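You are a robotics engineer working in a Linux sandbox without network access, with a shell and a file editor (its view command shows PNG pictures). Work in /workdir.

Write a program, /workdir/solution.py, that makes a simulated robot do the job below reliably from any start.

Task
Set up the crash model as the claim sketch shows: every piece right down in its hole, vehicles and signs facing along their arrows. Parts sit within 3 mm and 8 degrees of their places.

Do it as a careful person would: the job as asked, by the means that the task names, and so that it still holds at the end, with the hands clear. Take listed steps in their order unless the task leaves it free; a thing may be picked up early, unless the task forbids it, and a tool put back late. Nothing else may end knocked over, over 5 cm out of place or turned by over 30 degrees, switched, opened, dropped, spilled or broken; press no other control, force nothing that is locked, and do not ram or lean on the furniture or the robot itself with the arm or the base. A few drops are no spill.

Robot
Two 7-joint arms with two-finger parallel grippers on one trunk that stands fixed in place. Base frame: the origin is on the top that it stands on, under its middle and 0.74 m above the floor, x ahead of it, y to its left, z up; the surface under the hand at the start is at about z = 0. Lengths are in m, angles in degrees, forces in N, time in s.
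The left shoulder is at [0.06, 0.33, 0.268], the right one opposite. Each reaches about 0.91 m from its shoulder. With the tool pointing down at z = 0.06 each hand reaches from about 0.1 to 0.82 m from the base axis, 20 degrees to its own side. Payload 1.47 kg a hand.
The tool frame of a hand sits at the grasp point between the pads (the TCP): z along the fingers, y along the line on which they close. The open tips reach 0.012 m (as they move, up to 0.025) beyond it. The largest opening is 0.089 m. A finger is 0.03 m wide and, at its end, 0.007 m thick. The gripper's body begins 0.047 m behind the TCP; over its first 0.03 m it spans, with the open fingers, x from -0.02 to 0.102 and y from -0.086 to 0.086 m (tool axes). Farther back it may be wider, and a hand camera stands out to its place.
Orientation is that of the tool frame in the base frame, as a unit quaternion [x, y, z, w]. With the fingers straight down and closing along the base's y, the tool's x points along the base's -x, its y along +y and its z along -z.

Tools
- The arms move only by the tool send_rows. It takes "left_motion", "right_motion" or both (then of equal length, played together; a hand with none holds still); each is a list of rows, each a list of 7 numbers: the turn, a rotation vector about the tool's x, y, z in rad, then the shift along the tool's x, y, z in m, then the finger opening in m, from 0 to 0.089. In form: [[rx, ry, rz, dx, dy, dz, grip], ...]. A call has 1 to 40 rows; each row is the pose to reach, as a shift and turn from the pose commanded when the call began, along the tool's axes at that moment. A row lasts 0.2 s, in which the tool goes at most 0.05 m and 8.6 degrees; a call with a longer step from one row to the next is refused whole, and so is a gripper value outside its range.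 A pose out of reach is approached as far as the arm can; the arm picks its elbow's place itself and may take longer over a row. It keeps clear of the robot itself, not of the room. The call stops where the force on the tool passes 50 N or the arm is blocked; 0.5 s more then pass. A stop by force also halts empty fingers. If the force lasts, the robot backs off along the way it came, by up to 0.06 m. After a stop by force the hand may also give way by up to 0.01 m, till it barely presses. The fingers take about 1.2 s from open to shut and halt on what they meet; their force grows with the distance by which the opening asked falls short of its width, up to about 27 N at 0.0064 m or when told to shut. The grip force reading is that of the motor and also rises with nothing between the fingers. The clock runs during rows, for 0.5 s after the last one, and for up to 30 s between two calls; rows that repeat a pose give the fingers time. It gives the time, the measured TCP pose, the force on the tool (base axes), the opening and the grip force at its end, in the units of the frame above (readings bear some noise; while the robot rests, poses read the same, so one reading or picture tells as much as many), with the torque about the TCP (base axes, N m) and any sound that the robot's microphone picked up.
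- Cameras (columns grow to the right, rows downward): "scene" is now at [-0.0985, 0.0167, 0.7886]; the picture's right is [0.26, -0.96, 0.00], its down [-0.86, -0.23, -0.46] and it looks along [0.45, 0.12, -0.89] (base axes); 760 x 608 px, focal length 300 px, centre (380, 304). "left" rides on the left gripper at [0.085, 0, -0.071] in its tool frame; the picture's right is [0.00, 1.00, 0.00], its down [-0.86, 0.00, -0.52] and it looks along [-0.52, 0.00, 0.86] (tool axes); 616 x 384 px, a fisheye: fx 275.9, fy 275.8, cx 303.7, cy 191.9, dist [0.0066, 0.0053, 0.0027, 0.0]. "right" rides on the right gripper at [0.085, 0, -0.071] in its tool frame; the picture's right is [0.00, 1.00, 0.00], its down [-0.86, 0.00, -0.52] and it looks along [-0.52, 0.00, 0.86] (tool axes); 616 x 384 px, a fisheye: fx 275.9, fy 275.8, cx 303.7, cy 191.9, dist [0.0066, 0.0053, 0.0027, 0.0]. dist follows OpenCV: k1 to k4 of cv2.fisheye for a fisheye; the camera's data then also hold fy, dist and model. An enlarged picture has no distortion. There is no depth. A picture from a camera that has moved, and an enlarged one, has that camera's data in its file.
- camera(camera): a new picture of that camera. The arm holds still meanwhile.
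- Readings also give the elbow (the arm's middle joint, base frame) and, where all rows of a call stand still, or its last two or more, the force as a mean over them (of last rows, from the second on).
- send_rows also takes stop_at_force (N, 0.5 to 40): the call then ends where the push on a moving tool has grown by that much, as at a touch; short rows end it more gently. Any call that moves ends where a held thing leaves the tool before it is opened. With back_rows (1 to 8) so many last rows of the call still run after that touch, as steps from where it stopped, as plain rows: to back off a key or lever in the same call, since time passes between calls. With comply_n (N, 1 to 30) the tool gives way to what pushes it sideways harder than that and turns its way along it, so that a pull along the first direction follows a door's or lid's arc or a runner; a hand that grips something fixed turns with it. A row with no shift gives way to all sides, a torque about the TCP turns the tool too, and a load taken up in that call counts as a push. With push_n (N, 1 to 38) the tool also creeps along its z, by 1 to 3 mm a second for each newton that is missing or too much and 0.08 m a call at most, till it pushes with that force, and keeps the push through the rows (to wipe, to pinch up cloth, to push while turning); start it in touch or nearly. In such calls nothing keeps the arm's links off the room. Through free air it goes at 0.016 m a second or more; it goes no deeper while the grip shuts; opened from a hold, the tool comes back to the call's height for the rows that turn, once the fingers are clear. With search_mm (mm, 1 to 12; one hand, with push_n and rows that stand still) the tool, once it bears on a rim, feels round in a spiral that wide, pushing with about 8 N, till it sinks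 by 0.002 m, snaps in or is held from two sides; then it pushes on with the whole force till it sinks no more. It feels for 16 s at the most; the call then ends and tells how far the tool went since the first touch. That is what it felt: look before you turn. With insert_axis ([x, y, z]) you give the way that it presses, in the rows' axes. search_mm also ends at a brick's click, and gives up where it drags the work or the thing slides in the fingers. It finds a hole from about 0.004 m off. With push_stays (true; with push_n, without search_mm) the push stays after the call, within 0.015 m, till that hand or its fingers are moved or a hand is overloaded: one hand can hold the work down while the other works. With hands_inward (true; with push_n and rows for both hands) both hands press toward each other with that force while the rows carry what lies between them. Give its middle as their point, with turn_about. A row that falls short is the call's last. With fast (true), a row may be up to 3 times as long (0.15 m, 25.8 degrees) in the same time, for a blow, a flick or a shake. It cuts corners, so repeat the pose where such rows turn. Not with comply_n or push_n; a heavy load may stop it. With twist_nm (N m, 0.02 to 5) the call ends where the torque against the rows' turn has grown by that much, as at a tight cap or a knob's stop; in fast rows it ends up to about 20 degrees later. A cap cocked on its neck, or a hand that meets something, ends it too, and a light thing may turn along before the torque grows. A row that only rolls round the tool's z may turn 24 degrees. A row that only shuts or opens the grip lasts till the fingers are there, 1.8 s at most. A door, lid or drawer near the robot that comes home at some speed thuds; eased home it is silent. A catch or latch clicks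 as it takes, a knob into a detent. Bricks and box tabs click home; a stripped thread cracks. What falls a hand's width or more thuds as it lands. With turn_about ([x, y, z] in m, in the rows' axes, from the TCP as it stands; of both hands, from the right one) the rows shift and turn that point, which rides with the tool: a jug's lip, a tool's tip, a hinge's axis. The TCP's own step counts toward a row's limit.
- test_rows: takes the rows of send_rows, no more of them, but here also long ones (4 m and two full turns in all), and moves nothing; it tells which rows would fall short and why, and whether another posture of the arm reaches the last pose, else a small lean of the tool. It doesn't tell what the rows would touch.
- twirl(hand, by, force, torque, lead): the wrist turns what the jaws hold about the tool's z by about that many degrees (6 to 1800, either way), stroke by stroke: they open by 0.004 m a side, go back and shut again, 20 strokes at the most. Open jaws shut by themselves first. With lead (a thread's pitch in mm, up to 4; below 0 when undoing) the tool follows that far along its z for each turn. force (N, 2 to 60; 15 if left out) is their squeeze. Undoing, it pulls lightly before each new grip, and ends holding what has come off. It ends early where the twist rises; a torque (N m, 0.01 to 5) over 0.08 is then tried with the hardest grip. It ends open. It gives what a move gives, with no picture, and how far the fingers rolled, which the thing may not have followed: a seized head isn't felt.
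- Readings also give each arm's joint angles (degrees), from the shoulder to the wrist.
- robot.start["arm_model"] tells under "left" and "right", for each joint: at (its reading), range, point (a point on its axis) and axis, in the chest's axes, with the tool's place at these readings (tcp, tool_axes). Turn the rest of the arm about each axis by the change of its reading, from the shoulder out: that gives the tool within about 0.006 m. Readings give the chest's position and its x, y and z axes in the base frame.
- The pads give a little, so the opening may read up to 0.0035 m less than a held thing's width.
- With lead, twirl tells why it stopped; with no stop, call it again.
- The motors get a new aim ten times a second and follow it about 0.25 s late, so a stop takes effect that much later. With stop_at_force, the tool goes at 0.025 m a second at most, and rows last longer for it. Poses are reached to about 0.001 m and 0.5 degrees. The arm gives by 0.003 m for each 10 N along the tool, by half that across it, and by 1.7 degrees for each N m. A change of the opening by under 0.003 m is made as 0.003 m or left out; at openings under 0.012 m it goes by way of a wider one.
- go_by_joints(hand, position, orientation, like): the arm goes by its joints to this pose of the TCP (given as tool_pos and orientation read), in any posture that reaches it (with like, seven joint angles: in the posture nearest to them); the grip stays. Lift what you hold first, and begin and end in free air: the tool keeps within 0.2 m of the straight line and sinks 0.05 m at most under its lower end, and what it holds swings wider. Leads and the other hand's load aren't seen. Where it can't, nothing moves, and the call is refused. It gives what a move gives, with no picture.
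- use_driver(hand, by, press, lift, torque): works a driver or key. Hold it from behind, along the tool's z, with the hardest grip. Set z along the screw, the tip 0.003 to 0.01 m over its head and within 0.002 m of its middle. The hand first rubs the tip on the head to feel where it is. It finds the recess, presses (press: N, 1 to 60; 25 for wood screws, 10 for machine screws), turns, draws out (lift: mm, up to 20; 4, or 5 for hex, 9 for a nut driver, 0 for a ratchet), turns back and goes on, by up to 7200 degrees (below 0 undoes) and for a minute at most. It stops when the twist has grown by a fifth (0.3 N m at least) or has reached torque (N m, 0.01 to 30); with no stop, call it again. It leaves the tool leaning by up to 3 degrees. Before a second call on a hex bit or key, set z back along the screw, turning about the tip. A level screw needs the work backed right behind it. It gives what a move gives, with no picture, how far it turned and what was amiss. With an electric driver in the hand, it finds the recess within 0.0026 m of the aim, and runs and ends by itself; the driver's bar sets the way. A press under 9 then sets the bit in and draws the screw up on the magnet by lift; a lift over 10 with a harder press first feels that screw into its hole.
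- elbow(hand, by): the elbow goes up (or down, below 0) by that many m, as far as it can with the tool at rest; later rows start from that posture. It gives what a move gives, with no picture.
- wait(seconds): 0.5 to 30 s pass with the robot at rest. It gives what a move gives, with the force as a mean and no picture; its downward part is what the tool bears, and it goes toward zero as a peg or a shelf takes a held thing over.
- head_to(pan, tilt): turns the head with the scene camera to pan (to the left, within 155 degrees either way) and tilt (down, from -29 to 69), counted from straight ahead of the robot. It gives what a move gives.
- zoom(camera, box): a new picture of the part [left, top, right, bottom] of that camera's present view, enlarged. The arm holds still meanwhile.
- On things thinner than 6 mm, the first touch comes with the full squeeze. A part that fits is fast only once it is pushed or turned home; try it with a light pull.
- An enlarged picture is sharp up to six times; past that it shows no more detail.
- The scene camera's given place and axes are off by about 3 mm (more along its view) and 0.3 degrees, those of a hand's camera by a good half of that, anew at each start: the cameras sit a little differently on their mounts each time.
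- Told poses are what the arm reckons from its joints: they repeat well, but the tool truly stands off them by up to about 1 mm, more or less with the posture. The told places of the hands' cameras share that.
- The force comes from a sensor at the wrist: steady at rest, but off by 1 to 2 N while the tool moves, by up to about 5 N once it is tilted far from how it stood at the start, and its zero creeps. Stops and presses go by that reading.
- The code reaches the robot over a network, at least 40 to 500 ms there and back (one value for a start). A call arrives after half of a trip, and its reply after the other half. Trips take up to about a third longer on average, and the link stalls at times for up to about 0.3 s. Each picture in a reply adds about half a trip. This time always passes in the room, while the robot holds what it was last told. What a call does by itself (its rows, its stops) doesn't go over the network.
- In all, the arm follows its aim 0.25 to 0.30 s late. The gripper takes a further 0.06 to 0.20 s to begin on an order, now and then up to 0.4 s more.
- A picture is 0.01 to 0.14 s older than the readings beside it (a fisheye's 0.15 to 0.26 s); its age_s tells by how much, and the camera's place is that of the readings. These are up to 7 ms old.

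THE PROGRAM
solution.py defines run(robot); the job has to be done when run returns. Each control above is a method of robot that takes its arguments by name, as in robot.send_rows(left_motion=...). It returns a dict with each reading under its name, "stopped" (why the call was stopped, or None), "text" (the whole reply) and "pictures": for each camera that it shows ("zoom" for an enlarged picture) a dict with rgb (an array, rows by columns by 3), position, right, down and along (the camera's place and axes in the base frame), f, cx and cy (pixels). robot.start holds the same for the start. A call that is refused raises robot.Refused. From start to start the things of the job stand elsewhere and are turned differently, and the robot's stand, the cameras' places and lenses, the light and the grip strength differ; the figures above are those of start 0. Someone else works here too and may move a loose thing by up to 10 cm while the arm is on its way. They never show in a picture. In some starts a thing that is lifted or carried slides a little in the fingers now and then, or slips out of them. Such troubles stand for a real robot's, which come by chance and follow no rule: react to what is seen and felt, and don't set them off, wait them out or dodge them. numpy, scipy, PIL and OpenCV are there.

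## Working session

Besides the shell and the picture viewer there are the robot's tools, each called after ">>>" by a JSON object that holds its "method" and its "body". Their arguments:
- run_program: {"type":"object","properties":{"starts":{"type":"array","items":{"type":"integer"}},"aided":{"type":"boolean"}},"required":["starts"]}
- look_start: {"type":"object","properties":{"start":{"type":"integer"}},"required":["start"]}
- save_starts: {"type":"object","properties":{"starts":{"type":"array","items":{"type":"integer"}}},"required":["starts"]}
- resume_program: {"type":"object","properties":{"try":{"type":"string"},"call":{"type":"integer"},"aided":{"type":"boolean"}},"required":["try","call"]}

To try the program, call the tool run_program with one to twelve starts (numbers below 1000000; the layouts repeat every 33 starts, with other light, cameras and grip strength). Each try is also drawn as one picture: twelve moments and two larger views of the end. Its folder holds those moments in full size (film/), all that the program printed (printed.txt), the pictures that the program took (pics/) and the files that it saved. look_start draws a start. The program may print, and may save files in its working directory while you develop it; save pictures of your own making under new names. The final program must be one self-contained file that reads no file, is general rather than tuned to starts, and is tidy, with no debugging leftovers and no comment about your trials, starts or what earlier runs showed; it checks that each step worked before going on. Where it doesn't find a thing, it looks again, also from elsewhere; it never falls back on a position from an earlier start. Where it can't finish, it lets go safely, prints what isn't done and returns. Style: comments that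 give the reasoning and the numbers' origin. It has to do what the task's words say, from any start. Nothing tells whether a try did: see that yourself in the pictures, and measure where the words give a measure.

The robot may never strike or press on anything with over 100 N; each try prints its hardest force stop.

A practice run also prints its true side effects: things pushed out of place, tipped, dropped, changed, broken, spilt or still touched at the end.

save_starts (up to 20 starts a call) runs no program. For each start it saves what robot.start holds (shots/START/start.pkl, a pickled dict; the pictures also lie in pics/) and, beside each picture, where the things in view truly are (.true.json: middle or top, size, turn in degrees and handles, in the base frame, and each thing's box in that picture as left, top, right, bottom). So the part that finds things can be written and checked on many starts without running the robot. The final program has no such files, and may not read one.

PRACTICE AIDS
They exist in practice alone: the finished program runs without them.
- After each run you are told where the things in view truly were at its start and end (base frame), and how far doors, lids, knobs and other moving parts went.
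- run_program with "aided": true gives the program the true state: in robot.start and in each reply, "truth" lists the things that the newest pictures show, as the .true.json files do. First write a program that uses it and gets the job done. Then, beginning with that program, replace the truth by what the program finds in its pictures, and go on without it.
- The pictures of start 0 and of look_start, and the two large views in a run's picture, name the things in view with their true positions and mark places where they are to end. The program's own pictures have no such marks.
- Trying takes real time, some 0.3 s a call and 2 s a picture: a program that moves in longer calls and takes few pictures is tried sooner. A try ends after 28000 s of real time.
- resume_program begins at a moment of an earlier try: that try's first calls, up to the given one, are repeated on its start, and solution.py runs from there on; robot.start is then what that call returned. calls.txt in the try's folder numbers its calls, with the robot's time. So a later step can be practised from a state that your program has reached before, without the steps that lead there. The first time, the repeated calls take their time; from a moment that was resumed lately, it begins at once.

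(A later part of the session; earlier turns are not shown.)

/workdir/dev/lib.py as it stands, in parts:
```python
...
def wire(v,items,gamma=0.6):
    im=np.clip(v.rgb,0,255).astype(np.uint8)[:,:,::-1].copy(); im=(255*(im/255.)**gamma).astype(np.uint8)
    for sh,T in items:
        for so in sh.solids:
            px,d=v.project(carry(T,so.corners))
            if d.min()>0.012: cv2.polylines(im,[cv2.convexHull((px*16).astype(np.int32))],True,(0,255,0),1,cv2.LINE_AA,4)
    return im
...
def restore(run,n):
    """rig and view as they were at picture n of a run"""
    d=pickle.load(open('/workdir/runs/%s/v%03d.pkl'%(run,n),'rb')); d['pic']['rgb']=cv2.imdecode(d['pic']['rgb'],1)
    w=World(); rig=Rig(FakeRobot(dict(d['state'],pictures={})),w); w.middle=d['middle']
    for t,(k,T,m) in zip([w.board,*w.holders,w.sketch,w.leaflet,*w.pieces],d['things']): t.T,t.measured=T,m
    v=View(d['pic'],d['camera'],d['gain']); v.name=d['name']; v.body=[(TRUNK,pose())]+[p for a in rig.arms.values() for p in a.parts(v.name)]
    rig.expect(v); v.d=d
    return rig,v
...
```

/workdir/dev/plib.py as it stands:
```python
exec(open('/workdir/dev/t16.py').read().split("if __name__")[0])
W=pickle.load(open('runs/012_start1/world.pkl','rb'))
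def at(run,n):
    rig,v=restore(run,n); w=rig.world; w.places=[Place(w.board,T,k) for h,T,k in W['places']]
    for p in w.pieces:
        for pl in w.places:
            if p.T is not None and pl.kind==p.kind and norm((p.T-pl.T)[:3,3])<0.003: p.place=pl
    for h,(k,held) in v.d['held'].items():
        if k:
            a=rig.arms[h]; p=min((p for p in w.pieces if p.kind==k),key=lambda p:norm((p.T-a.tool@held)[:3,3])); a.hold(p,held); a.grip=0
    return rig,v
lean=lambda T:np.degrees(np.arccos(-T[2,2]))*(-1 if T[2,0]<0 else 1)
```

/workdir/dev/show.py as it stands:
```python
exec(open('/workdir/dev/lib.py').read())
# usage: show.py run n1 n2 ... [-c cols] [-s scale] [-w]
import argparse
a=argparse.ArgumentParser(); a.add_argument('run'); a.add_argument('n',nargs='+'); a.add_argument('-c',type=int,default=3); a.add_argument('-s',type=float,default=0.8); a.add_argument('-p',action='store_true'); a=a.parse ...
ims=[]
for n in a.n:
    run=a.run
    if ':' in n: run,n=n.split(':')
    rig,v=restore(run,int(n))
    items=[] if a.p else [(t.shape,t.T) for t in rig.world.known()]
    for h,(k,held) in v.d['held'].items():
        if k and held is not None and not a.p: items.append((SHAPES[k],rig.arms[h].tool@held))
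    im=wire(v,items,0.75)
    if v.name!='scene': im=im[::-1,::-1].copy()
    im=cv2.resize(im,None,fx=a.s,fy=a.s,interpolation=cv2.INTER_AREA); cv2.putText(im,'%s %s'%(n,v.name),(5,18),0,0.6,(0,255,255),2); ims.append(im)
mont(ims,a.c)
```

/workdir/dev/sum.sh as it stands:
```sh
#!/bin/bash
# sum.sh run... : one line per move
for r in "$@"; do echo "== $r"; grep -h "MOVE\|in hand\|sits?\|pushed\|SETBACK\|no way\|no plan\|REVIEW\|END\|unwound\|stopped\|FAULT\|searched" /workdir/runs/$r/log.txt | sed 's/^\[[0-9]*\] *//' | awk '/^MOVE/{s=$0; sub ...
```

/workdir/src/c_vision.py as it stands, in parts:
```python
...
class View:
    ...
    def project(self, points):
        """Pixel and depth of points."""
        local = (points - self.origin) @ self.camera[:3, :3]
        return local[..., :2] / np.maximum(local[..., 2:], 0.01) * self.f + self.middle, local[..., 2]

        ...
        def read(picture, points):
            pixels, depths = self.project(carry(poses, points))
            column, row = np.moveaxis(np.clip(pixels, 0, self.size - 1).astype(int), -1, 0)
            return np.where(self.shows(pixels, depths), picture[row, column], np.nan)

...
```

```bash
cd /workdir && grep -n "picture\|found van" runs/020_start4/log.txt | grep -B14 -m1 "found van" | tail -3; sed -n 159,200p runs/020_start30/log.txt | grep "picture\|truth" ; cat > dev/t53.py <<'E'
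exec(open('/workdir/dev/plib.py').read())
ims=[]
for n in range(80,92):
    rig,v=restore('020_start4',n); px,d=v.project(np.array([[0.211,0.349,0.036]]))
    if (px>60).all() and (px<np.array(v.size)-60).all():
        ims.append(wire(v,v.body)); print(n,px)
cv2.imwrite('v/m.png',np.hstack(ims[:2]))
E
python dev/t53.py; cat src/c_vision.py | sed -n 1,266p
```

```text
51:[7]   picture 16 scene t=45
52:[7]   picture 17 scene t=45
55:[18]   found van scene 0.94 [210. 347.  36.] up 0.84
[83]   picture 34 left t=193
[83]       truth: err [-0.4 -0.6  0.7] yaw -0 tilt 0/0 z 0.016
[84]   picture 35 left t=204
[84]       truth: err [-4.3  0.3  9.1] yaw 1 tilt 0/47 z 0.052
[84]   picture 36 left t=215
[84]       truth: err [2.5 0.1 7.4] yaw -1 tilt 0/47 z 0.104
[84]   picture 37 left t=221
[85]       truth: err [ 1.8  0.2 10.4] yaw -0 tilt 1/46 z 0.041
[85]   picture 38 left t=232
86 [[ 94.202 304.855]]
87 [[615.943 385.472]]


# ---------------------------------------------------------------- seeing

BINS = (14, 44, 44)


def colour_bins(rgb):
    """Histogram cell by brightness, redness and blueness. Logarithms make shade a mere shift."""
    log = np.log(np.asarray(rgb, np.float32) + 12)
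    cells = [(log.mean(-1) - 2.5) / 3.2, (log[..., 0] - log[..., 1] + 1.2) / 3.0, (log[..., 2] - log[..., 1] + 2) / 3.2]
    return np.ravel_multi_index([np.clip(c * n, 0, n - 1).astype(np.int16) for c, n in zip(cells, BINS)], BINS)


def colour_model(index):
    """How a colour may come out under shade, gloss and what is left of a camera's colour cast."""
    random, count = np.random.default_rng(index), 40000
    shade = random.normal(-0.3, 0.65, (count, 1))
    bounce = np.clip(-shade, 0, 1.3) * random.uniform(-0.4, 1.4, (count, 1)).clip(0)        # the desk lights shaded faces warmly
    light = (np.array(list(COLOURS.values())[index]) / 255) ** 2.2 * np.exp(shade + bounce * [0.17, 0, -0.24])
    light += np.exp(random.normal(-3.7, 1.3, (count, 1))) * (random.random((count, 1)) < 0.3)
    rgb = 255 * light ** (1 / 2.2) * random.normal(1, 0.025, (count, 3)) + random.normal(0, 1.5, (count, 3))
    counts = np.bincount(colour_bins(np.clip(rgb, 0, 255)), minlength=np.prod(BINS)).reshape(BINS)
    return gaussian_filter(counts / count, 0.5).ravel()


@lru_cache(None)
def colour_odds():
    """Log odds of each colour, for each histogram cell, against the surroundings: mostly desk and wood."""
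    models = np.array([colour_model(index) for index in range(UNKNOWN)])
    around = 0.5 * models[COLOUR_INDEX["desk"]] + 0.2 * models[COLOUR_INDEX["wood"]] + 0.3 * models.mean(0) + 1e-6
    return np.log(np.clip(0.15 + np.vstack([models, 0.85 * around]) / around, 0, 20)).astype(np.float32)


class View:
    """One enlarged (pinhole) picture and what is known to be in it."""

    CELL = 4        # px to a cell of the depth buffer

    def __init__(self, picture, camera, gain):
        self.camera, self.origin = camera, camera[:3, 3]
        self.f, self.middle = picture["f"], np.array([picture["cx"], picture["cy"]]) - 0.5
        rgb = picture["rgb"].astype(np.float32)
        self.size = np.array(rgb.shape[1::-1])
        self.rgb, self.halved = cv2.GaussianBlur(rgb, (0, 0), 0.8), cv2.pyrDown(rgb)
        self.drawn = {}
        self.tint(gain)

    def tint(self, gain):
        self.rgb, self.halved = self.rgb * np.float32(gain), self.halved * np.float32(gain)
        self.bins = colour_bins(self.halved).astype(np.int32)
        self.expect([])

    def project(self, points):
        """Pixel and depth of points."""
        local = (points - self.origin) @ self.camera[:3, :3]
        return local[..., :2] / np.maximum(local[..., 2:], 0.01) * self.f + self.middle, local[..., 2]

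    def rays(self, pixels):
        """Rays through pixels, scaled to a depth of 1."""
        flat = (np.asarray(pixels, float) - self.middle) / self.f
        return np.concatenate([flat, np.ones_like(flat[..., :1])], -1) @ self.camera[:3, :3].T

    def reaches(self, point, *millimetres):
        """Lengths at a point in px, as far as an edge is to be looked for."""
        return [int(np.clip(mm * MM * self.f / norm(point - self.origin), 2, 24)) for mm in millimetres]

    def sample(self, points):
        """The colours at points, and which of the points show."""
        pixels, depths = self.project(points)
        colours = cv2.remap(self.rgb, pixels[None].astype(np.float32), None, cv2.INTER_LINEAR)[0]
        return colours, self.shows(pixels, depths)

    def draw(self, shape, T):
        """Depth and colour of a thing for each cell of the picture."""
        key = id(shape), T.tobytes()
        if key not in self.drawn:
            cells = self.size // self.CELL
            depth, colour = np.full(cells[::-1], np.inf, np.float32), np.full(cells[::-1], UNKNOWN, np.int8)
            origin = carry(inverse(T), self.origin)
            for solid in shape.solids:
                pixels, depths = self.project(carry(T, solid.corners))
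                low = np.clip(pixels.min(0) // self.CELL, 0, cells).astype(int)
                high = np.clip(pixels.max(0) // self.CELL + 1, 0, cells).astype(int)
                if depths.max() > 0.01 and (high > low).all():
                    part = np.s_[low[1]:high[1], low[0]:high[0]]
                    centres = (grid(range(low[1], high[1]), range(low[0], high[0]))[:, ::-1] + 0.5) * self.CELL - 0.5
                    t = solid.enter(origin, self.rays(centres) @ T[:3, :3]).reshape(depth[part].shape)
                    colour[part][t < depth[part]] = solid.colour
                    depth[part] = np.minimum(depth[part], t)
            self.drawn[key] = depth, colour, shape
        return self.drawn[key][:2]

    def expect(self, things):
        """Sets the other things, as (shape, pose): they hide what is behind them and explain their colours."""
        depth = np.full((self.size // self.CELL)[::-1], 9, np.float32)
        colour = np.full(depth.shape, UNKNOWN, np.int8)
        for shape, T in things:
            its_depth, its_colour = self.draw(shape, T)
            colour = np.where(its_depth < depth, its_colour, colour)
            depth = np.minimum(depth, its_depth)
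        self.depth, self.behind = cv2.erode(depth, np.ones((3, 3))), colour
        self.explained = np.zeros(self.bins.shape, np.float32)
        for index in set(np.unique(colour)) - {UNKNOWN}:
            near = cv2.dilate((colour == index).astype(np.uint8), np.ones((3, 3)))
            near = cv2.resize(near, self.bins.shape[::-1], interpolation=cv2.INTER_NEAREST)
            self.explained = np.maximum(self.explained, near * colour_odds()[index][self.bins])
        self.maps = {}

    def evidence(self, index, blur=0):
        """A colour's log odds over the picture (at half size), less what the expected things account for."""
        if (index, blur) not in self.maps:
            if blur:
                self.maps[index, blur] = cv2.GaussianBlur(self.evidence(index), (0, 0), blur / 2)
            else:
                self.maps[index, blur] = np.maximum(colour_odds()[index][self.bins] - self.explained, -1.9)
        return self.maps[index, blur]

    def shows(self, pixels, depths, margin=0):
        """Which points lie in the picture and are not hidden by an expected thing."""
        inside = ((pixels >= margin) & (pixels <= self.size - 1 - margin)).all(-1) & (depths > 0.02)
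        cells = (np.clip(pixels, 0, self.size // self.CELL * self.CELL - 1) / self.CELL).astype(int)
        slack = 2 * MM + 3 * self.CELL * depths / self.f        # a surface mustn't hide what rests on it
        return inside & (depths < self.depth[cells[..., 1], cells[..., 0]] + slack)

    def colour_score(self, shape, poses, blur=0):
        """For each pose, the evidence summed over what would show of the thing, in px."""
        if len(poses) > 1500:        # spares memory
            return np.concatenate([self.colour_score(shape, poses[k:k + 1500], blur) for k in range(0, len(poses), 1500)])
        centres = carry(poses, shape.centre)
        towards = np.einsum("nij,ni->nj", poses[:, :3, :3], self.origin - centres)
        used, which = np.unique(np.argmax(towards @ DIRECTIONS.T, 1), return_inverse=True)
        points, colours, areas = (np.array(column) for column in zip(*map(shape.aspect, used)))
        pixels, depths = self.project(carry(poses, points[which]))
        present, layers = np.unique(colours, return_inverse=True)
        stack = np.array([self.evidence(index, blur) for index in present])
        halves = np.clip(pixels / 2 + 0.5, 0, np.array(self.bins.shape[::-1]) - 1).astype(int)
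        values = stack[layers.reshape(colours.shape)[which], halves[..., 1], halves[..., 0]]
        return (values * self.shows(pixels, depths)).mean(1) * areas[which] * (self.f / depths.mean(1)) ** 2

    def holder_score(self, poses, margin):
        """For each pose of a holder, by how much its rim is redder than the desk beside it, and its holes darker."""
        def read(picture, points):
            pixels, depths = self.project(carry(poses, points))
            column, row = np.moveaxis(np.clip(pixels, 0, self.size - 1).astype(int), -1, 0)
            return np.where(self.shows(pixels, depths), picture[row, column], np.nan)

        along = np.linspace(-0.8, 0.8, 9)
        outward = np.repeat([X, -X, Y, -Y], len(along), 0)
        rim = (outward + np.cross(Z, outward) * np.tile(along, 4)[:, None]) * HOLDER.corners.max(0) * (1, 1, 0)
        log_rgb, px = np.log(self.rgb + 12), self.f / np.median(self.project(poses[:, :3, 3])[1])
        warmth = cv2.GaussianBlur(log_rgb[..., 0] - log_rgb[..., 2], (0, 0), 1.5)
        step = read(warmth, rim - margin * outward) - read(warmth, rim + margin * outward - Z * HOLDER_TOP)
        spots = cv2.morphologyEx(log_rgb[..., 0], cv2.MORPH_BLACKHAT, np.ones((int(14 * MM * px) | 1,) * 2))
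        spots = cv2.dilate(spots, np.ones((int(1.3 * margin * px) | 1,) * 2))
        # Wood and desk differ by about 0.2 in warmth. A step of twice that is something else.
        return (np.nansum(0.2 - np.abs(np.clip(step, -0.1, 0.4) - 0.2), 1)
                + np.nansum(np.clip(read(spots, HOLDER_HOLES * MM), 0, 0.7), 1))

    def outline(self, shape, T, most):
        """Points on the visible colour borders of a thing: place, outward normal in the picture, solids."""
        rows, owner = shape.edges
        origin = carry(inverse(T), self.origin)
        sight = rows[:, :3] - origin
        pixels, depths = self.project(carry(T, rows[:, :3]))
        rim = (sight * rows[:, 6:9]).sum(1) * (sight * rows[:, 9:12]).sum(1) < 0
        chosen = np.flatnonzero(rim & self.shows(pixels, depths, 6))
        chosen = chosen[np.linspace(0, len(chosen) - 1, min(len(chosen), 2 * most)).astype(int)]
        rows, owner, pixels, depths = rows[chosen], owner[chosen], pixels[chosen], depths[chosen]
        along = self.project(carry(T, rows[:, :3] + 0.1 * MM * rows[:, 3:6]))[0] - pixels
        normals = unit(along[:, ::-1] * [1, -1])
        inward = np.array([solid.corners.mean(0) for solid in shape.solids])[owner] - rows[:, :3]
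        inward = self.project(carry(T, rows[:, :3] + 0.01 * inward))[0] - pixels
        normals *= -np.sign((normals * inward).sum(1))[:, None]
        # Rays 1.5 px to either side tell which colours meet there, and whether the point is covered.
        _, inner = shape.cast(origin, self.rays(pixels - 1.5 * normals) @ T[:3, :3])
        beyond, outer = shape.cast(origin, self.rays(pixels + 1.5 * normals) @ T[:3, :3])
        slack = 1.5 * MM + 4 * depths / self.f
        good = (inner == owner) & (beyond > depths - slack) & (shape.colours[inner] != shape.colours[outer])
        return rows[good, :3], normals[good], inner[good], outer[good]

    def edges(self, shape, T, reach, most=300):
        """Looks up to `reach` px across the outline for the colour step that suits it best.

        Gives the points (in the thing's frame), their normals, the pixels found, their weights and solids.
        """
        points, normals, inner, outer = self.outline(shape, T, most)
        if len(points) < 3:
            return points[:0], normals[:0], normals[:0], np.zeros(0), inner[:0]
        pixels = self.project(carry(T, points))[0]
        steps = np.arange(-reach - 4, reach + 5)
        lines = (pixels[:, None] + steps[:, None] * normals[:, None]).astype(np.float32)
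        sideways = (1.5 * normals[:, None, ::-1] * [1, -1]).astype(np.float32)
        profile = sum(cv2.remap(self.rgb, lines + k * sideways, None, cv2.INTER_LINEAR, borderMode=cv2.BORDER_REPLICATE)
                      for k in (-1, 0, 1)) / 3
        bins = colour_bins(profile)
        odds = colour_odds()
        belongs = np.tanh((odds[shape.colours[inner, None], bins] - odds[shape.colours[outer, None], bins]) / 2)
        suits = (belongs[:, 1:-7] + belongs[:, 2:-6] - belongs[:, 6:-2] - belongs[:, 7:-1]) / 4
        root = np.sqrt(profile + 12)        # evens out the steps in light and in shade
        slope = norm(root[:, 2:] - root[:, :-2])
        before, here, after = slope[:, 2:-4], slope[:, 3:-3], slope[:, 4:-2]
        merit = 0.5 * np.log(np.minimum(here, 2.0) + 0.05) + 1.5 * suits - (steps[4:-4] / reach) ** 2
        merit[(here < before) | (here < after)] = -np.inf
        best = np.arange(len(points)), merit.argmax(1)
        curve = np.minimum(before[best] - 2 * here[best] + after[best], -1e-6)
        offset = steps[4:-4][best[1]] + np.clip((before[best] - after[best]) / (2 * curve), -0.5, 0.5)
        weight = np.clip((here[best] - 0.15) / 0.5, 0, 1) * np.clip(0.7 + 1.5 * suits[best], 0.1, 1)
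        return points, normals, pixels + offset[:, None] * normals, weight * np.isfinite(merit[best]), inner


def stiffness(shift, spin, axes=np.eye(3)):
    """Information matrix of a pose from its spreads along and about the given axes."""
    both = np.kron(np.eye(2), axes)
    return both @ np.diag(1 / np.concatenate([np.broadcast_to(shift, 3), np.broadcast_to(spin, 3)]) ** 2) @ both.T


SWELL = 0.15 * MM       # blur and glare move a whole outline in or out by about this much


def fit_edges(shape, T, view, prior, reaches, anchor=None, gap_below=None):
    """Fits a pose to the edges in a view (Gauss-Newton, with outliers faded out).

    `prior` is the information that holds it to `anchor` (T if left out). `gap_below` gives a pose's
    gap to what it rests on, and the point of touch. The outline's swell is a seventh unknown, so that
    it isn't taken for nearness. Returns the pose and the share of the outline that met an edge.
    """
    anchor, swell = T if anchor is None else anchor, 0.0
    prior = np.pad(prior, (0, 1)) + np.diag([0] * 6 + [SWELL ** -2])
    for reach in reaches:
        points, normals, targets, weight, inner = view.edges(shape, T, reach)
        roughness = np.where(shape.colours[inner] == COLOUR_INDEX["green"], 0.7, 0.12) * MM        # a tree's crown is lumpy
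        for width in (reach, reach / 2, max(reach / 4, 1.0)):
            centre, placed = carry(T, shape.centre), carry(T, points)
            pixels, depths = view.project(placed)
            miss = ((pixels - targets) * normals).sum(1) + swell * view.f / depths
            tip = -((pixels - view.middle) * normals).sum(1, keepdims=True)
            push = np.hstack([view.f * normals, tip]) / depths[:, None] @ view.camera[:3, :3].T
            J = np.column_stack([push, np.cross(placed - centre, push), view.f / depths])
            scatter = np.hypot(0.5, roughness * view.f / depths)
            w = weight / (1 + (miss / (width * 1.5 * scatter)) ** 2) ** 2
            w /= scatter ** 2 * max(1, len(miss) / 25)        # neighbours err alike: 25 count as independent
            off = np.concatenate([centre - carry(anchor, shape.centre), turn_of(T[:3, :3] @ anchor[:3, :3].T), [swell]])
            H, g = prior + J.T @ (J * w[:, None]), prior @ off + J.T @ (w * miss)
            if gap_below:
                gap, touch = gap_below(T)
                J = np.concatenate([Z, np.cross(touch - centre, Z), [0]])
                w = 1 / (0.7 * MM) ** 2 / (1 + (gap / (6 * MM)) ** 2) ** 2
                H, g = H + w * np.outer(J, J), g + w * gap * J
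            step = -np.linalg.solve(H, g)
            T, swell = nudged(T, step[:6], centre), swell + step[6]
    view.swell = swell  #dbg
    return T, np.minimum(2 * weight, 1) @ np.exp(-0.5 * (miss / (1.7 * scatter)) ** 2) / max(len(miss), 20)


def climb(score, shape, T, shift, spin, rounds=3):
    """Improves a pose by a score: random steps of the given spreads, then ever smaller."""
    random = np.random.default_rng(0)
    spread = np.concatenate([np.broadcast_to(shift, 3), np.broadcast_to(spin, 3)])
    for k in range(rounds):
        steps = random.normal(size=(150, 6)) * spread * 0.6 ** k
        steps[0] = 0
        poses = nudged(T, steps, carry(T, shape.centre))
        scores = score(poses)
        T = poses[np.argmax(scores)]
    return T, scores.max()
```

View /workdir/v/m.png

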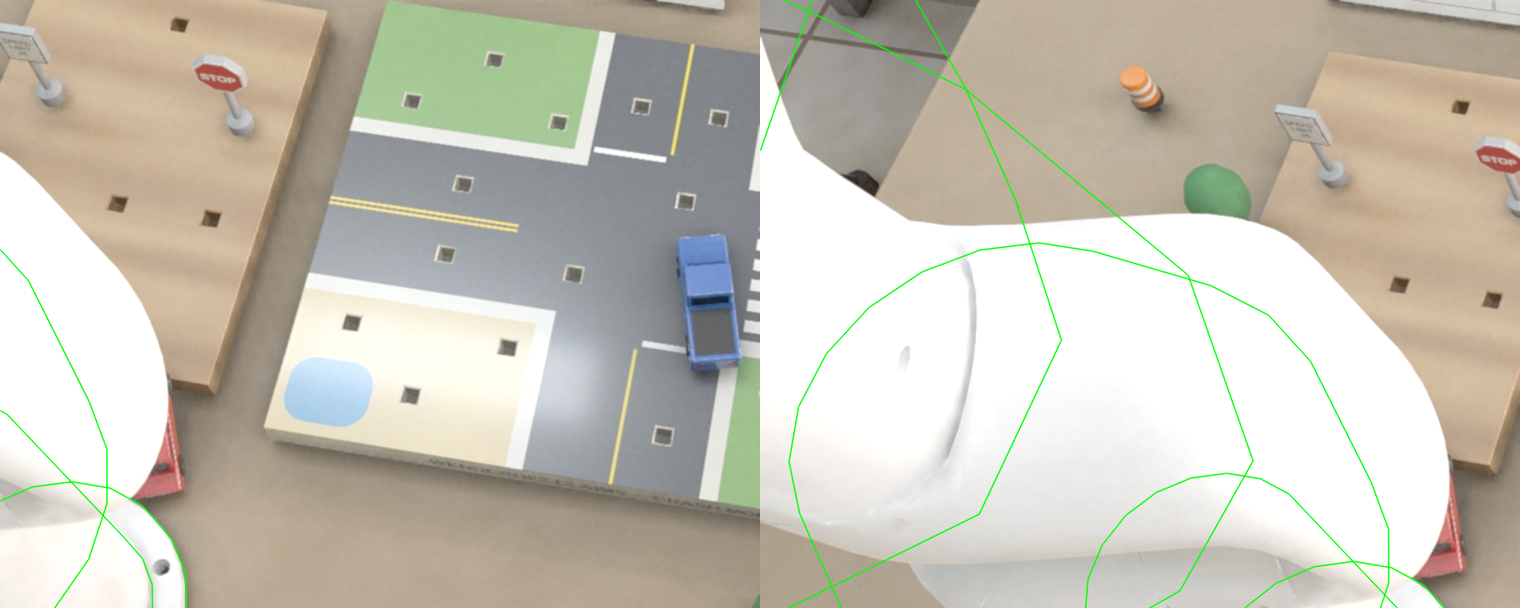

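```bash
cd /workdir && python dev/show.py 020_start30 34 35 36 38 -c 2 -s 0.9; sed -n 159,215p runs/020_start30/log.txt | grep "picture\|truth"
```

```text
[83]   picture 34 left t=193
[83]       truth: err [-0.4 -0.6  0.7] yaw -0 tilt 0/0 z 0.016
[84]   picture 35 left t=204
[84]       truth: err [-4.3  0.3  9.1] yaw 1 tilt 0/47 z 0.052
[84]   picture 36 left t=215
[84]       truth: err [2.5 0.1 7.4] yaw -1 tilt 0/47 z 0.104
[84]   picture 37 left t=221
[85]       truth: err [ 1.8  0.2 10.4] yaw -0 tilt 1/46 z 0.041
[85]   picture 38 left t=232
[85]       truth: err [ 1.6 -0.4  9.9] yaw -0 tilt 1/45 z 0.039
[85]   picture 39 left t=243
[85]       truth: err [ 0.4 -0.7  0.9] yaw -1 tilt 43/43 z 0.038
```

View /workdir/v/m.png

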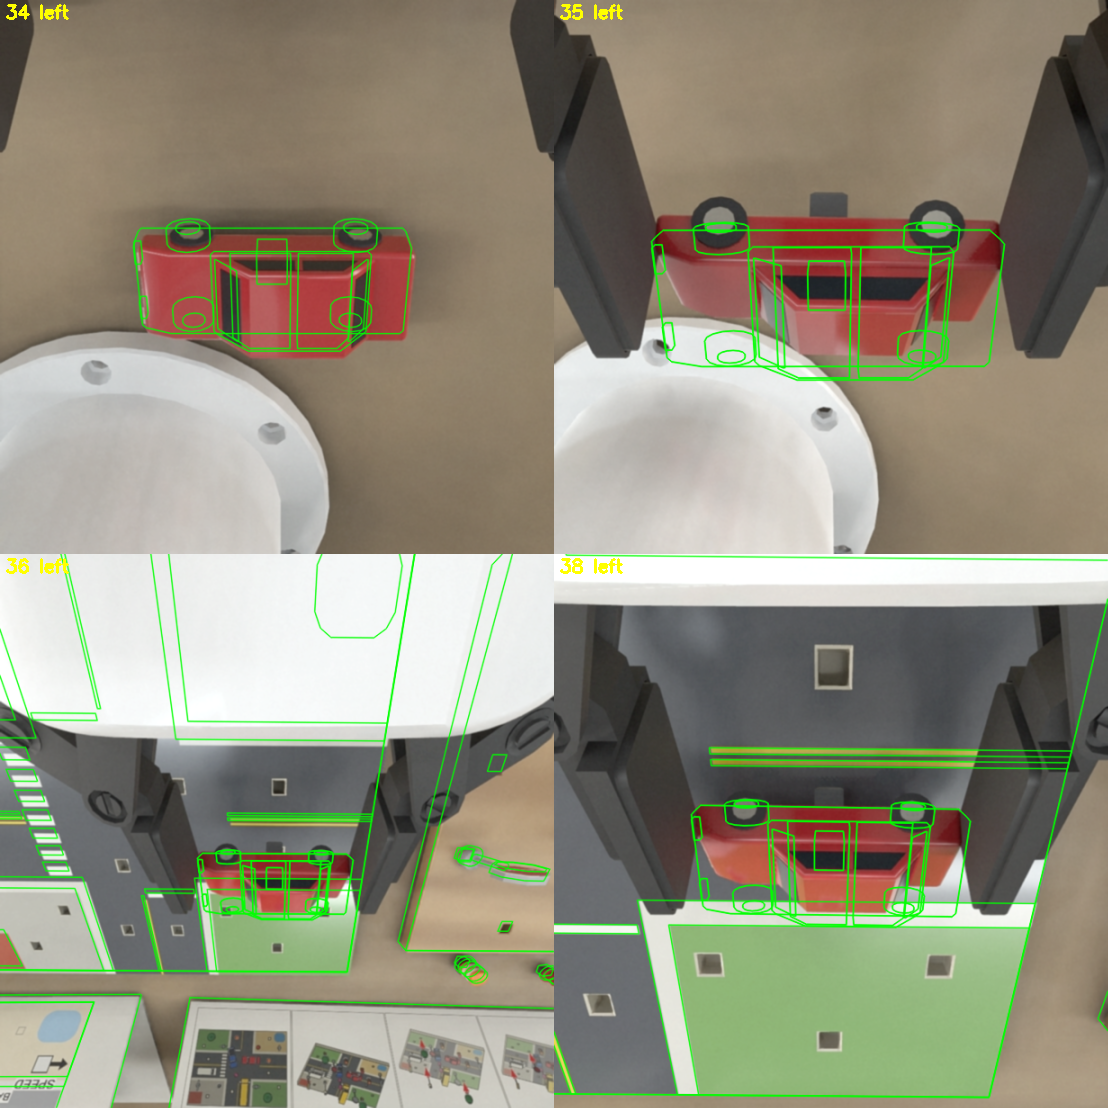

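```bash
cd /workdir && bash dev/sum.sh 020_start5 020_start0 020_start25 020_start28 020_start26 | cut -c1-300; grep -h "in hand" runs/01[4-7]*/log.txt runs/020_start{0,5,25,26,28}/log.txt | awk '{print $5}' | sort -n | head -30 | tr '\n' ' '
```

```text
== 020_start5
 [unwound [ 80. -39.   0. 146.   1.  77.  20.]]
car up 1.00 left w24 lean -40/-39 cost 6.9 -> OWN t=186: 0.84 0.83 0.88 L0.2 C0.82
pickup up 1.00 left w26 lean -0/0 cost 3.1 -> OWN t=236: 0.84 0.75 0.92 L-0.1 C0.86
van up 0.94 left w24 lean -0/-20 cost 2.7 -> OWN t=282: 0.94 0.85 0.89 L0.1 C0.92
bus up -0.07 left w43 lean -40/50 cost 6.1 -> flat [1. 0. 0.] t=323: 0.76 0.76 [stopped: send_rows stopped in row 6 (left hand): the force on the tool]
bus up -0.00 left w24 lean 60/-30 cost 6.5 -> OWN t=366: 0.77 0.85 0.82 L-1.0 C0.87
marker up 1.00 left w14 lean -10/-10 cost 3.0 -> OWN t=406: 0.96 0.86 0.88 L0.8 C0.96
hydrant up 1.00 left w15 lean -25/-25 cost 4.3 -> OWN t=453: 0.95 0.96 0.97 L0.7 C0.81
barrel up 1.00 left w15 lean -15/-15 cost 3.2 -> OWN t=492: 0.93 0.94 0.95 L-0.5 C0.92
barrel up 1.00 left w15 lean -25/-25 cost 4.3 -> OWN t=537: 0.92 0.87 0.90 L0.1 C0.89
stop sign up 1.00 left w5 lean -10/-10 cost 2.2 -> OWN t=576: 0.85 0.83 0.80 L0.9 C0.89
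stop sign up 1.00 left w5 lean -10/-10 cost 2.5 -> OWN t=618: 0.86 0.85 0.86 L0.1 C0.94
speed sign up 1.00 left w5 lean -20/-20 cost 2.7 -> OWN t=657: 0.86 0.85 0.87 L-0.5 C0.91
school sign up 1.00 left w5 lean -10/-10 cost 2.4 -> OWN t=700: 0.85 0.88 0.76 L-1.1 C0.86
tree up 1.00 left w32 lean -20/-20 cost 4.1 -> OWN t=746: 0.88 0.89 0.92 L0.4 C0.90
tree up 1.00 left w32 lean -10/-10 cost 3.5 -> OWN t=784: 0.84 0.87 0.91 L0.9 C0.94
lamp up 1.00 left w13 lean -20/-20 cost 3.3 -> OWN t=823: 0.90 0.89 0.95 L-0.3 C0.92 [REVIEW t=866] C0.92 [END [] 886.8]
== 020_start0

car up 1.00 right w68 lean -10/-10 cost 5.3 -> OWN t=159: 0.89 [stopped: send_rows stopped in row 10 (right hand): the held thing left] [SETBACK Setback('the car slipped out') ]
car up 0.77 left w24 lean -40/0 cost 4.0 -> OWN t=204: 0.84 0.80 0.78 L-0.5 C0.72
pickup up 1.00 left w24 lean -20/-20 cost 3.6 -> OWN t=242: 0.90 0.77 0.84 L0.3 C0.84
van up 0.94 left w24 lean 20/0 cost 2.4 -> OWN t=285: 0.89 0.81 0.81 L-0.3 C0.93
bus up 0.95 left w24 lean 17/0 cost 5.7 -> OWN t=328: 0.88 0.88 0.91 L0.3 C0.91
marker up 1.00 left w14 lean -20/-20 cost 3.1 -> OWN t=379: 0.91 0.86 0.83 L0.3 C0.96
hydrant up 1.00 left w15 lean -30/-30 cost 4.9 -> OWN t=416: 0.87 0.84 0.84 L0.8 C0.93
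barrel up 1.00 left w15 lean -15/-15 cost 3.2 -> OWN t=456: 0.90 [stopped: send_rows stopped in row 5 (left hand): the held thing left t] [SETBACK Setback('the barrel slipped out') ]
barrel up -0.08 left w18 lean -1/-1 cost 6.0 -> flat [-1.  -0.1 -0.1] t=497: 0.84 0.83 [stopped: send_rows stopped in row 6 (left hand): the force on the tool]
barrel up -0.09 right w15 lean 55/-40 cost 13.5 -> OWN t=548: 0.91 [searched: 0.33 -> 0.95] 0.95 [no way] 0.93 0.86 L7.7 L7.9 0.90 L8.5 0.84 L8.0 L8.1 0.87 L-0.9 C0.93
barrel up 1.00 right w15 lean -20/-20 cost 3.9 -> OWN t=667: 0.95 0.92 0.93 L-0.7 C0.94
barrel up 1.00 left w15 lean -15/-15 cost 4.1 -> OWN t=707: 0.90 0.90 0.92 L0.1 C0.90
stop sign up 1.00 left w5 lean -10/-10 cost 2.2 -> OWN t=752: 0.76 0.75 0.86 L0.5 C0.86
stop sign up 1.00 left w5 lean -10/-10 cost 2.6 -> OWN t=791: 0.89 0.84 0.88 L1.7 C0.91
speed sign up 1.00 left w5 lean -30/-30 cost 3.1 -> OWN t=833: 0.87 0.87 0.88 L-0.1 C0.90
school sign up 1.00 left w5 lean -10/-10 cost 2.7 -> OWN t=877: 0.68 0.75 0.77 L-0.0 C0.80
tree up 1.00 left w32 lean -20/-20 cost 4.0 -> OWN t=922: 0.89 0.89 0.93 L8.6 0.92 L10.4 0.93 L0.9 C0.90
tree up 1.00 left w32 lean -8/-10 cost 3.5 -> OWN t=988: 0.72 0.85 0.90 L1.8 C0.90
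lamp up 1.00 left w13 lean -10/-10 cost 3.3 -> OWN t=1034: 0.93 0.80 0.94 L-0.0 C0.93 [REVIEW t=1076] C0.81 [END [] 1097.3]
== 020_start25

car up 1.00 right w24 lean 10/10 cost 3.2 -> OWN t=166: 0.87 0.85 0.81 L-0.3 C0.70
pickup up 1.00 right w26 lean -0/0 cost 2.4 -> OWN t=209: 0.82 0.78 0.89 L-0.5 C0.85
van up 1.00 left w24 lean 10/10 cost 4.0 -> OWN t=250: 0.87 0.75 0.89 L-0.2 C0.93
bus up 0.96 right w24 lean 24/40 cost 4.7 -> OWN t=300: 0.90 0.93 0.91 L-0.2 C0.91
marker up 1.00 right w14 lean -20/-20 cost 3.1 -> OWN t=350: 0.96 0.93 0.90 L0.0 C0.94
hydrant up 1.00 left w15 lean -15/-15 cost 4.8 -> OWN t=384: 0.91 0.90 0.89 L3.6 L0.4 C0.97
barrel up 1.00 left w15 lean -30/-30 cost 4.0 -> OWN t=436: 0.94 0.94 0.93 L-0.0 C0.92
barrel up 1.00 left w15 lean -30/-30 cost 4.1 -> OWN t=474: 0.96 0.95 0.93 L-0.0 C0.92
stop sign up 1.00 left w5 lean -10/-10 cost 2.5 -> OWN t=510: 0.84 0.78 0.83 L1.4 C0.89
stop sign up 1.00 left w5 lean -10/-10 cost 2.3 -> OWN t=549: 0.87 0.82 0.82 L-0.3 C0.95
speed sign up 1.00 left w5 lean -10/-10 cost 2.5 -> OWN t=585: 0.93 0.81 0.95 L0.2 C0.94
school sign up 1.00 right w5 lean 0/0 cost 4.7 -> OWN t=620: 0.83 0.84 0.82 L1.8 C0.81 [no plan for tree]
tree up 1.00 left w32 lean -9/-10 cost 4.2 -> OWN t=662: 0.77 0.96 0.92 L8.3 0.92 L5.5 L0.4 C0.88
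lamp up 1.00 left w13 lean -20/-20 cost 3.4 -> OWN t=720: 0.98 0.90 0.92 L0.7 C0.94
tree up 0.25 left w39 lean -40/-40 cost 10.2 -> ROUGH t=760: 0.90 [no way] 0.94 [stopped: send_rows stopped in row 6 (left hand): the force on the tool]
tree up 0.24 right w32 lean 38/-40 cost 9.2 -> OWN t=805: [no way] 0.81 0.86 0.89 L0.5 C0.94 [REVIEW t=849] C0.95 C0.86 [END [] 884.8]
== 020_start28

car up 1.00 left w68 lean 50/50 cost 13.3 -> OWN t=177: [no way] [SETBACK Setback('there is no grip on the car') ] [no plan for car]
pickup up 1.00 right w26 lean -10/-10 cost 3.5 -> OWN t=177: 0.88 0.83 0.89 L-0.4 C0.86
car up 1.00 right w54 lean -30/-30 cost 10.6 -> ROUGH t=226: [searched: 0.28 -> 0.35] 0.28 [searched: 0.34 -> 0.56] 0.34 [stopped: send_rows stopped in row 4 (right hand): the force on the too]
car up 0.93 right w24 lean -31/-10 cost 2.0 -> OWN t=273: 0.86 0.84 0.84 L-0.2 C0.75
van up 0.94 left w24 lean -20/0 cost 2.9 -> OWN t=305: 0.91 [searched: 0.62 -> 0.79] 0.79 0.80 0.84 L0.9 C0.88
bus up 0.96 left w24 lean -14/-30 cost 4.7 -> OWN t=355: [SETBACK Setback('the bus slipped out') ] [stopped: send_rows stopped in row 1 (left hand): the held thing left t]
bus up -0.08 left w43 lean -40/50 cost 5.5 -> flat [1. 0. 0.] t=534: 0.72 0.79 [stopped: send_rows stopped in row 6 (left hand): the force on the tool]
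bus up 0.00 left w24 lean -30/60 cost 5.9 -> OWN t=571: 0.75 0.77 0.92 L1.3 C0.90
marker up 1.00 left w14 lean -10/-10 cost 3.1 -> OWN t=613: 0.97 0.88 0.89 L-0.1 C0.95
hydrant up 1.00 left w15 lean -15/-15 cost 3.6 -> OWN t=651: 0.92 0.94 0.96 L0.3 C0.84 [no plan for barrel]
barrel up 1.00 left w15 lean -15/-15 cost 3.2 -> OWN t=687: 0.92 0.92 0.92 L-0.5 C0.90
stop sign up 1.00 left w5 lean -10/-10 cost 2.9 -> hole t=727: 0.88 0.81 0.84 L0.3 C0.91
barrel up -0.08 right w24 lean 10/10 cost 7.9 -> ROUGH t=795: 0.81 0.80 [stopped: send_rows stopped in row 6 (right hand): the force on the too]
barrel up -0.08 left w32 lean -5/-5 cost 5.6 -> flat [-0.7 -0.7 -0.1] t=848: 0.92 0.85 [stopped: send_rows stopped in row 6 (left hand): the force on the tool]
barrel up -0.09 right w15 lean 55/-40 cost 16.6 -> OWN t=890: 0.89 [searched: 0.30 -> 0.87] 0.87 0.85 L0.8 C0.90
stop sign up 1.00 right w5 lean -10/-10 cost 2.3 -> OWN t=939: 0.91 0.79 0.89 L-0.0 C0.94
stop sign up 1.00 right w5 lean -20/-20 cost 2.5 -> OWN t=978: 0.87 0.91 0.85 L0.7 C0.88
speed sign up 1.00 left w5 lean -20/-20 cost 3.4 -> OWN t=1012: 0.89 0.85 0.85 L-0.5 C0.92
school sign up 1.00 left w5 lean -20/-20 cost 2.9 -> OWN t=1051: 0.68 0.80 0.70 L0.2 C0.85
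tree up 1.00 left w32 lean -10/-10 cost 3.5 -> OWN t=1093: 0.84 0.86 0.89 L0.3 C0.82
tree up 0.24 right w32 lean 47/-30 cost 7.5 -> OWN t=1129: 0.79 0.95 0.92 L0.8 C0.94
lamp up 1.00 right w13 lean -10/-10 cost 3.3 -> OWN t=1169: 0.98 0.98 0.98 L0.1 C0.97 [REVIEW t=1202] C0.88 [END [] 1221.4]
== 020_start26

car up 1.00 left w24 lean -40/-39 cost 5.8 -> OWN t=165: 0.91 0.87 0.91 L-0.2 C0.89
pickup up 1.00 left w24 lean -10/-10 cost 3.0 -> OWN t=215: 0.88 0.87 0.85 L0.2 C0.83
van up 0.94 left w24 lean -0/-20 cost 3.6 -> OWN t=254: 0.89 0.84 0.89 L0.4 C0.86
bus up 0.96 right w24 lean -37/-20 cost 4.4 -> OWN t=297: 0.85 0.81 0.87 L-0.2 C0.91
marker up 1.00 right w14 lean -20/-20 cost 3.2 -> OWN t=350: 0.96 [stopped: send_rows stopped in row 10 (right hand): the held thing left] [SETBACK Setback('the marker slipped out') ]
marker up -0.01 left w14 lean 50/-40 cost 9.2 -> OWN t=388: 0.84 0.85 0.82 L7.7 L0.2 C0.93
hydrant up 1.00 left w15 lean -15/-15 cost 4.0 -> OWN t=434: 0.87 0.92 0.91 L0.1 C0.88
barrel up 1.00 left w15 lean -15/-15 cost 3.2 -> OWN t=476: 0.93 0.92 0.89 L-0.5 C0.91
barrel up 1.00 right w15 lean -35/-35 cost 5.8 -> OWN t=520: [no way] [SETBACK Setback("the barrel didn't come between the pads") ]
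barrel up 1.00 right w15 lean -30/-30 cost 6.2 -> OWN t=549: [SETBACK Setback('the barrel is not where it was') ]
barrel up -0.09 right w32 lean -30/-30 cost 7.9 -> flat [-0.9  0.4 -0.1] t=573: 0.86 0.79 [stopped: send_rows stopped in row 6 (right hand): the force on the too]
barrel up -0.09 right w15 lean 65/-30 cost 12.3 -> OWN t=621: 0.87 0.89 0.82 L0.9 C0.85
stop sign up 1.00 right w5 lean -10/-10 cost 2.2 -> OWN t=663: 0.92 0.87 0.87 L0.2 C0.85
stop sign up 1.00 left w5 lean -10/-10 cost 3.0 -> OWN t=706: 0.93 0.82 0.87 L-0.4 C0.93
speed sign up 1.00 left w5 lean -20/-20 cost 2.7 -> OWN t=750: 0.90 0.80 0.89 L-0.9 C0.94
school sign up -0.07 left w14 lean 16/16 cost 6.8 -> flat [ 1.  -0.  -0.1] t=795: 0.93 0.97 [stopped: send_rows stopped in row 6 (left hand): the force on the tool]
school sign up -0.05 left w5 lean 63/-30 cost 9.8 -> OWN t=842: 0.75 0.77 0.80 L8.9 0.79 L9.0 0.81 L0.3 C0.92
tree up 1.00 left w32 lean -10/-10 cost 3.5 -> OWN t=905: 0.74 0.91 0.93 L0.8 C0.93
tree up 1.00 left w32 lean -19/-20 cost 3.5 -> OWN t=948: 0.78 0.90 0.78 L7.0 L-1.5 C0.90
lamp up 1.00 left w13 lean -20/-20 cost 3.4 -> OWN t=995: 0.97 0.88 0.96 L0.0 C0.95 [REVIEW t=1033] C0.93 [END [] 1054.9]
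0.28 0.34 0.58 0.58 0.64 0.68 0.68 0.68 0.69 0.70 0.70 0.70 0.71 0.71 0.72 0.72 0.72 0.72 0.72 0.72 0.73 0.73 0.73 0.73 0.74 0.74 0.74 0.74 0.74 0.74 
```

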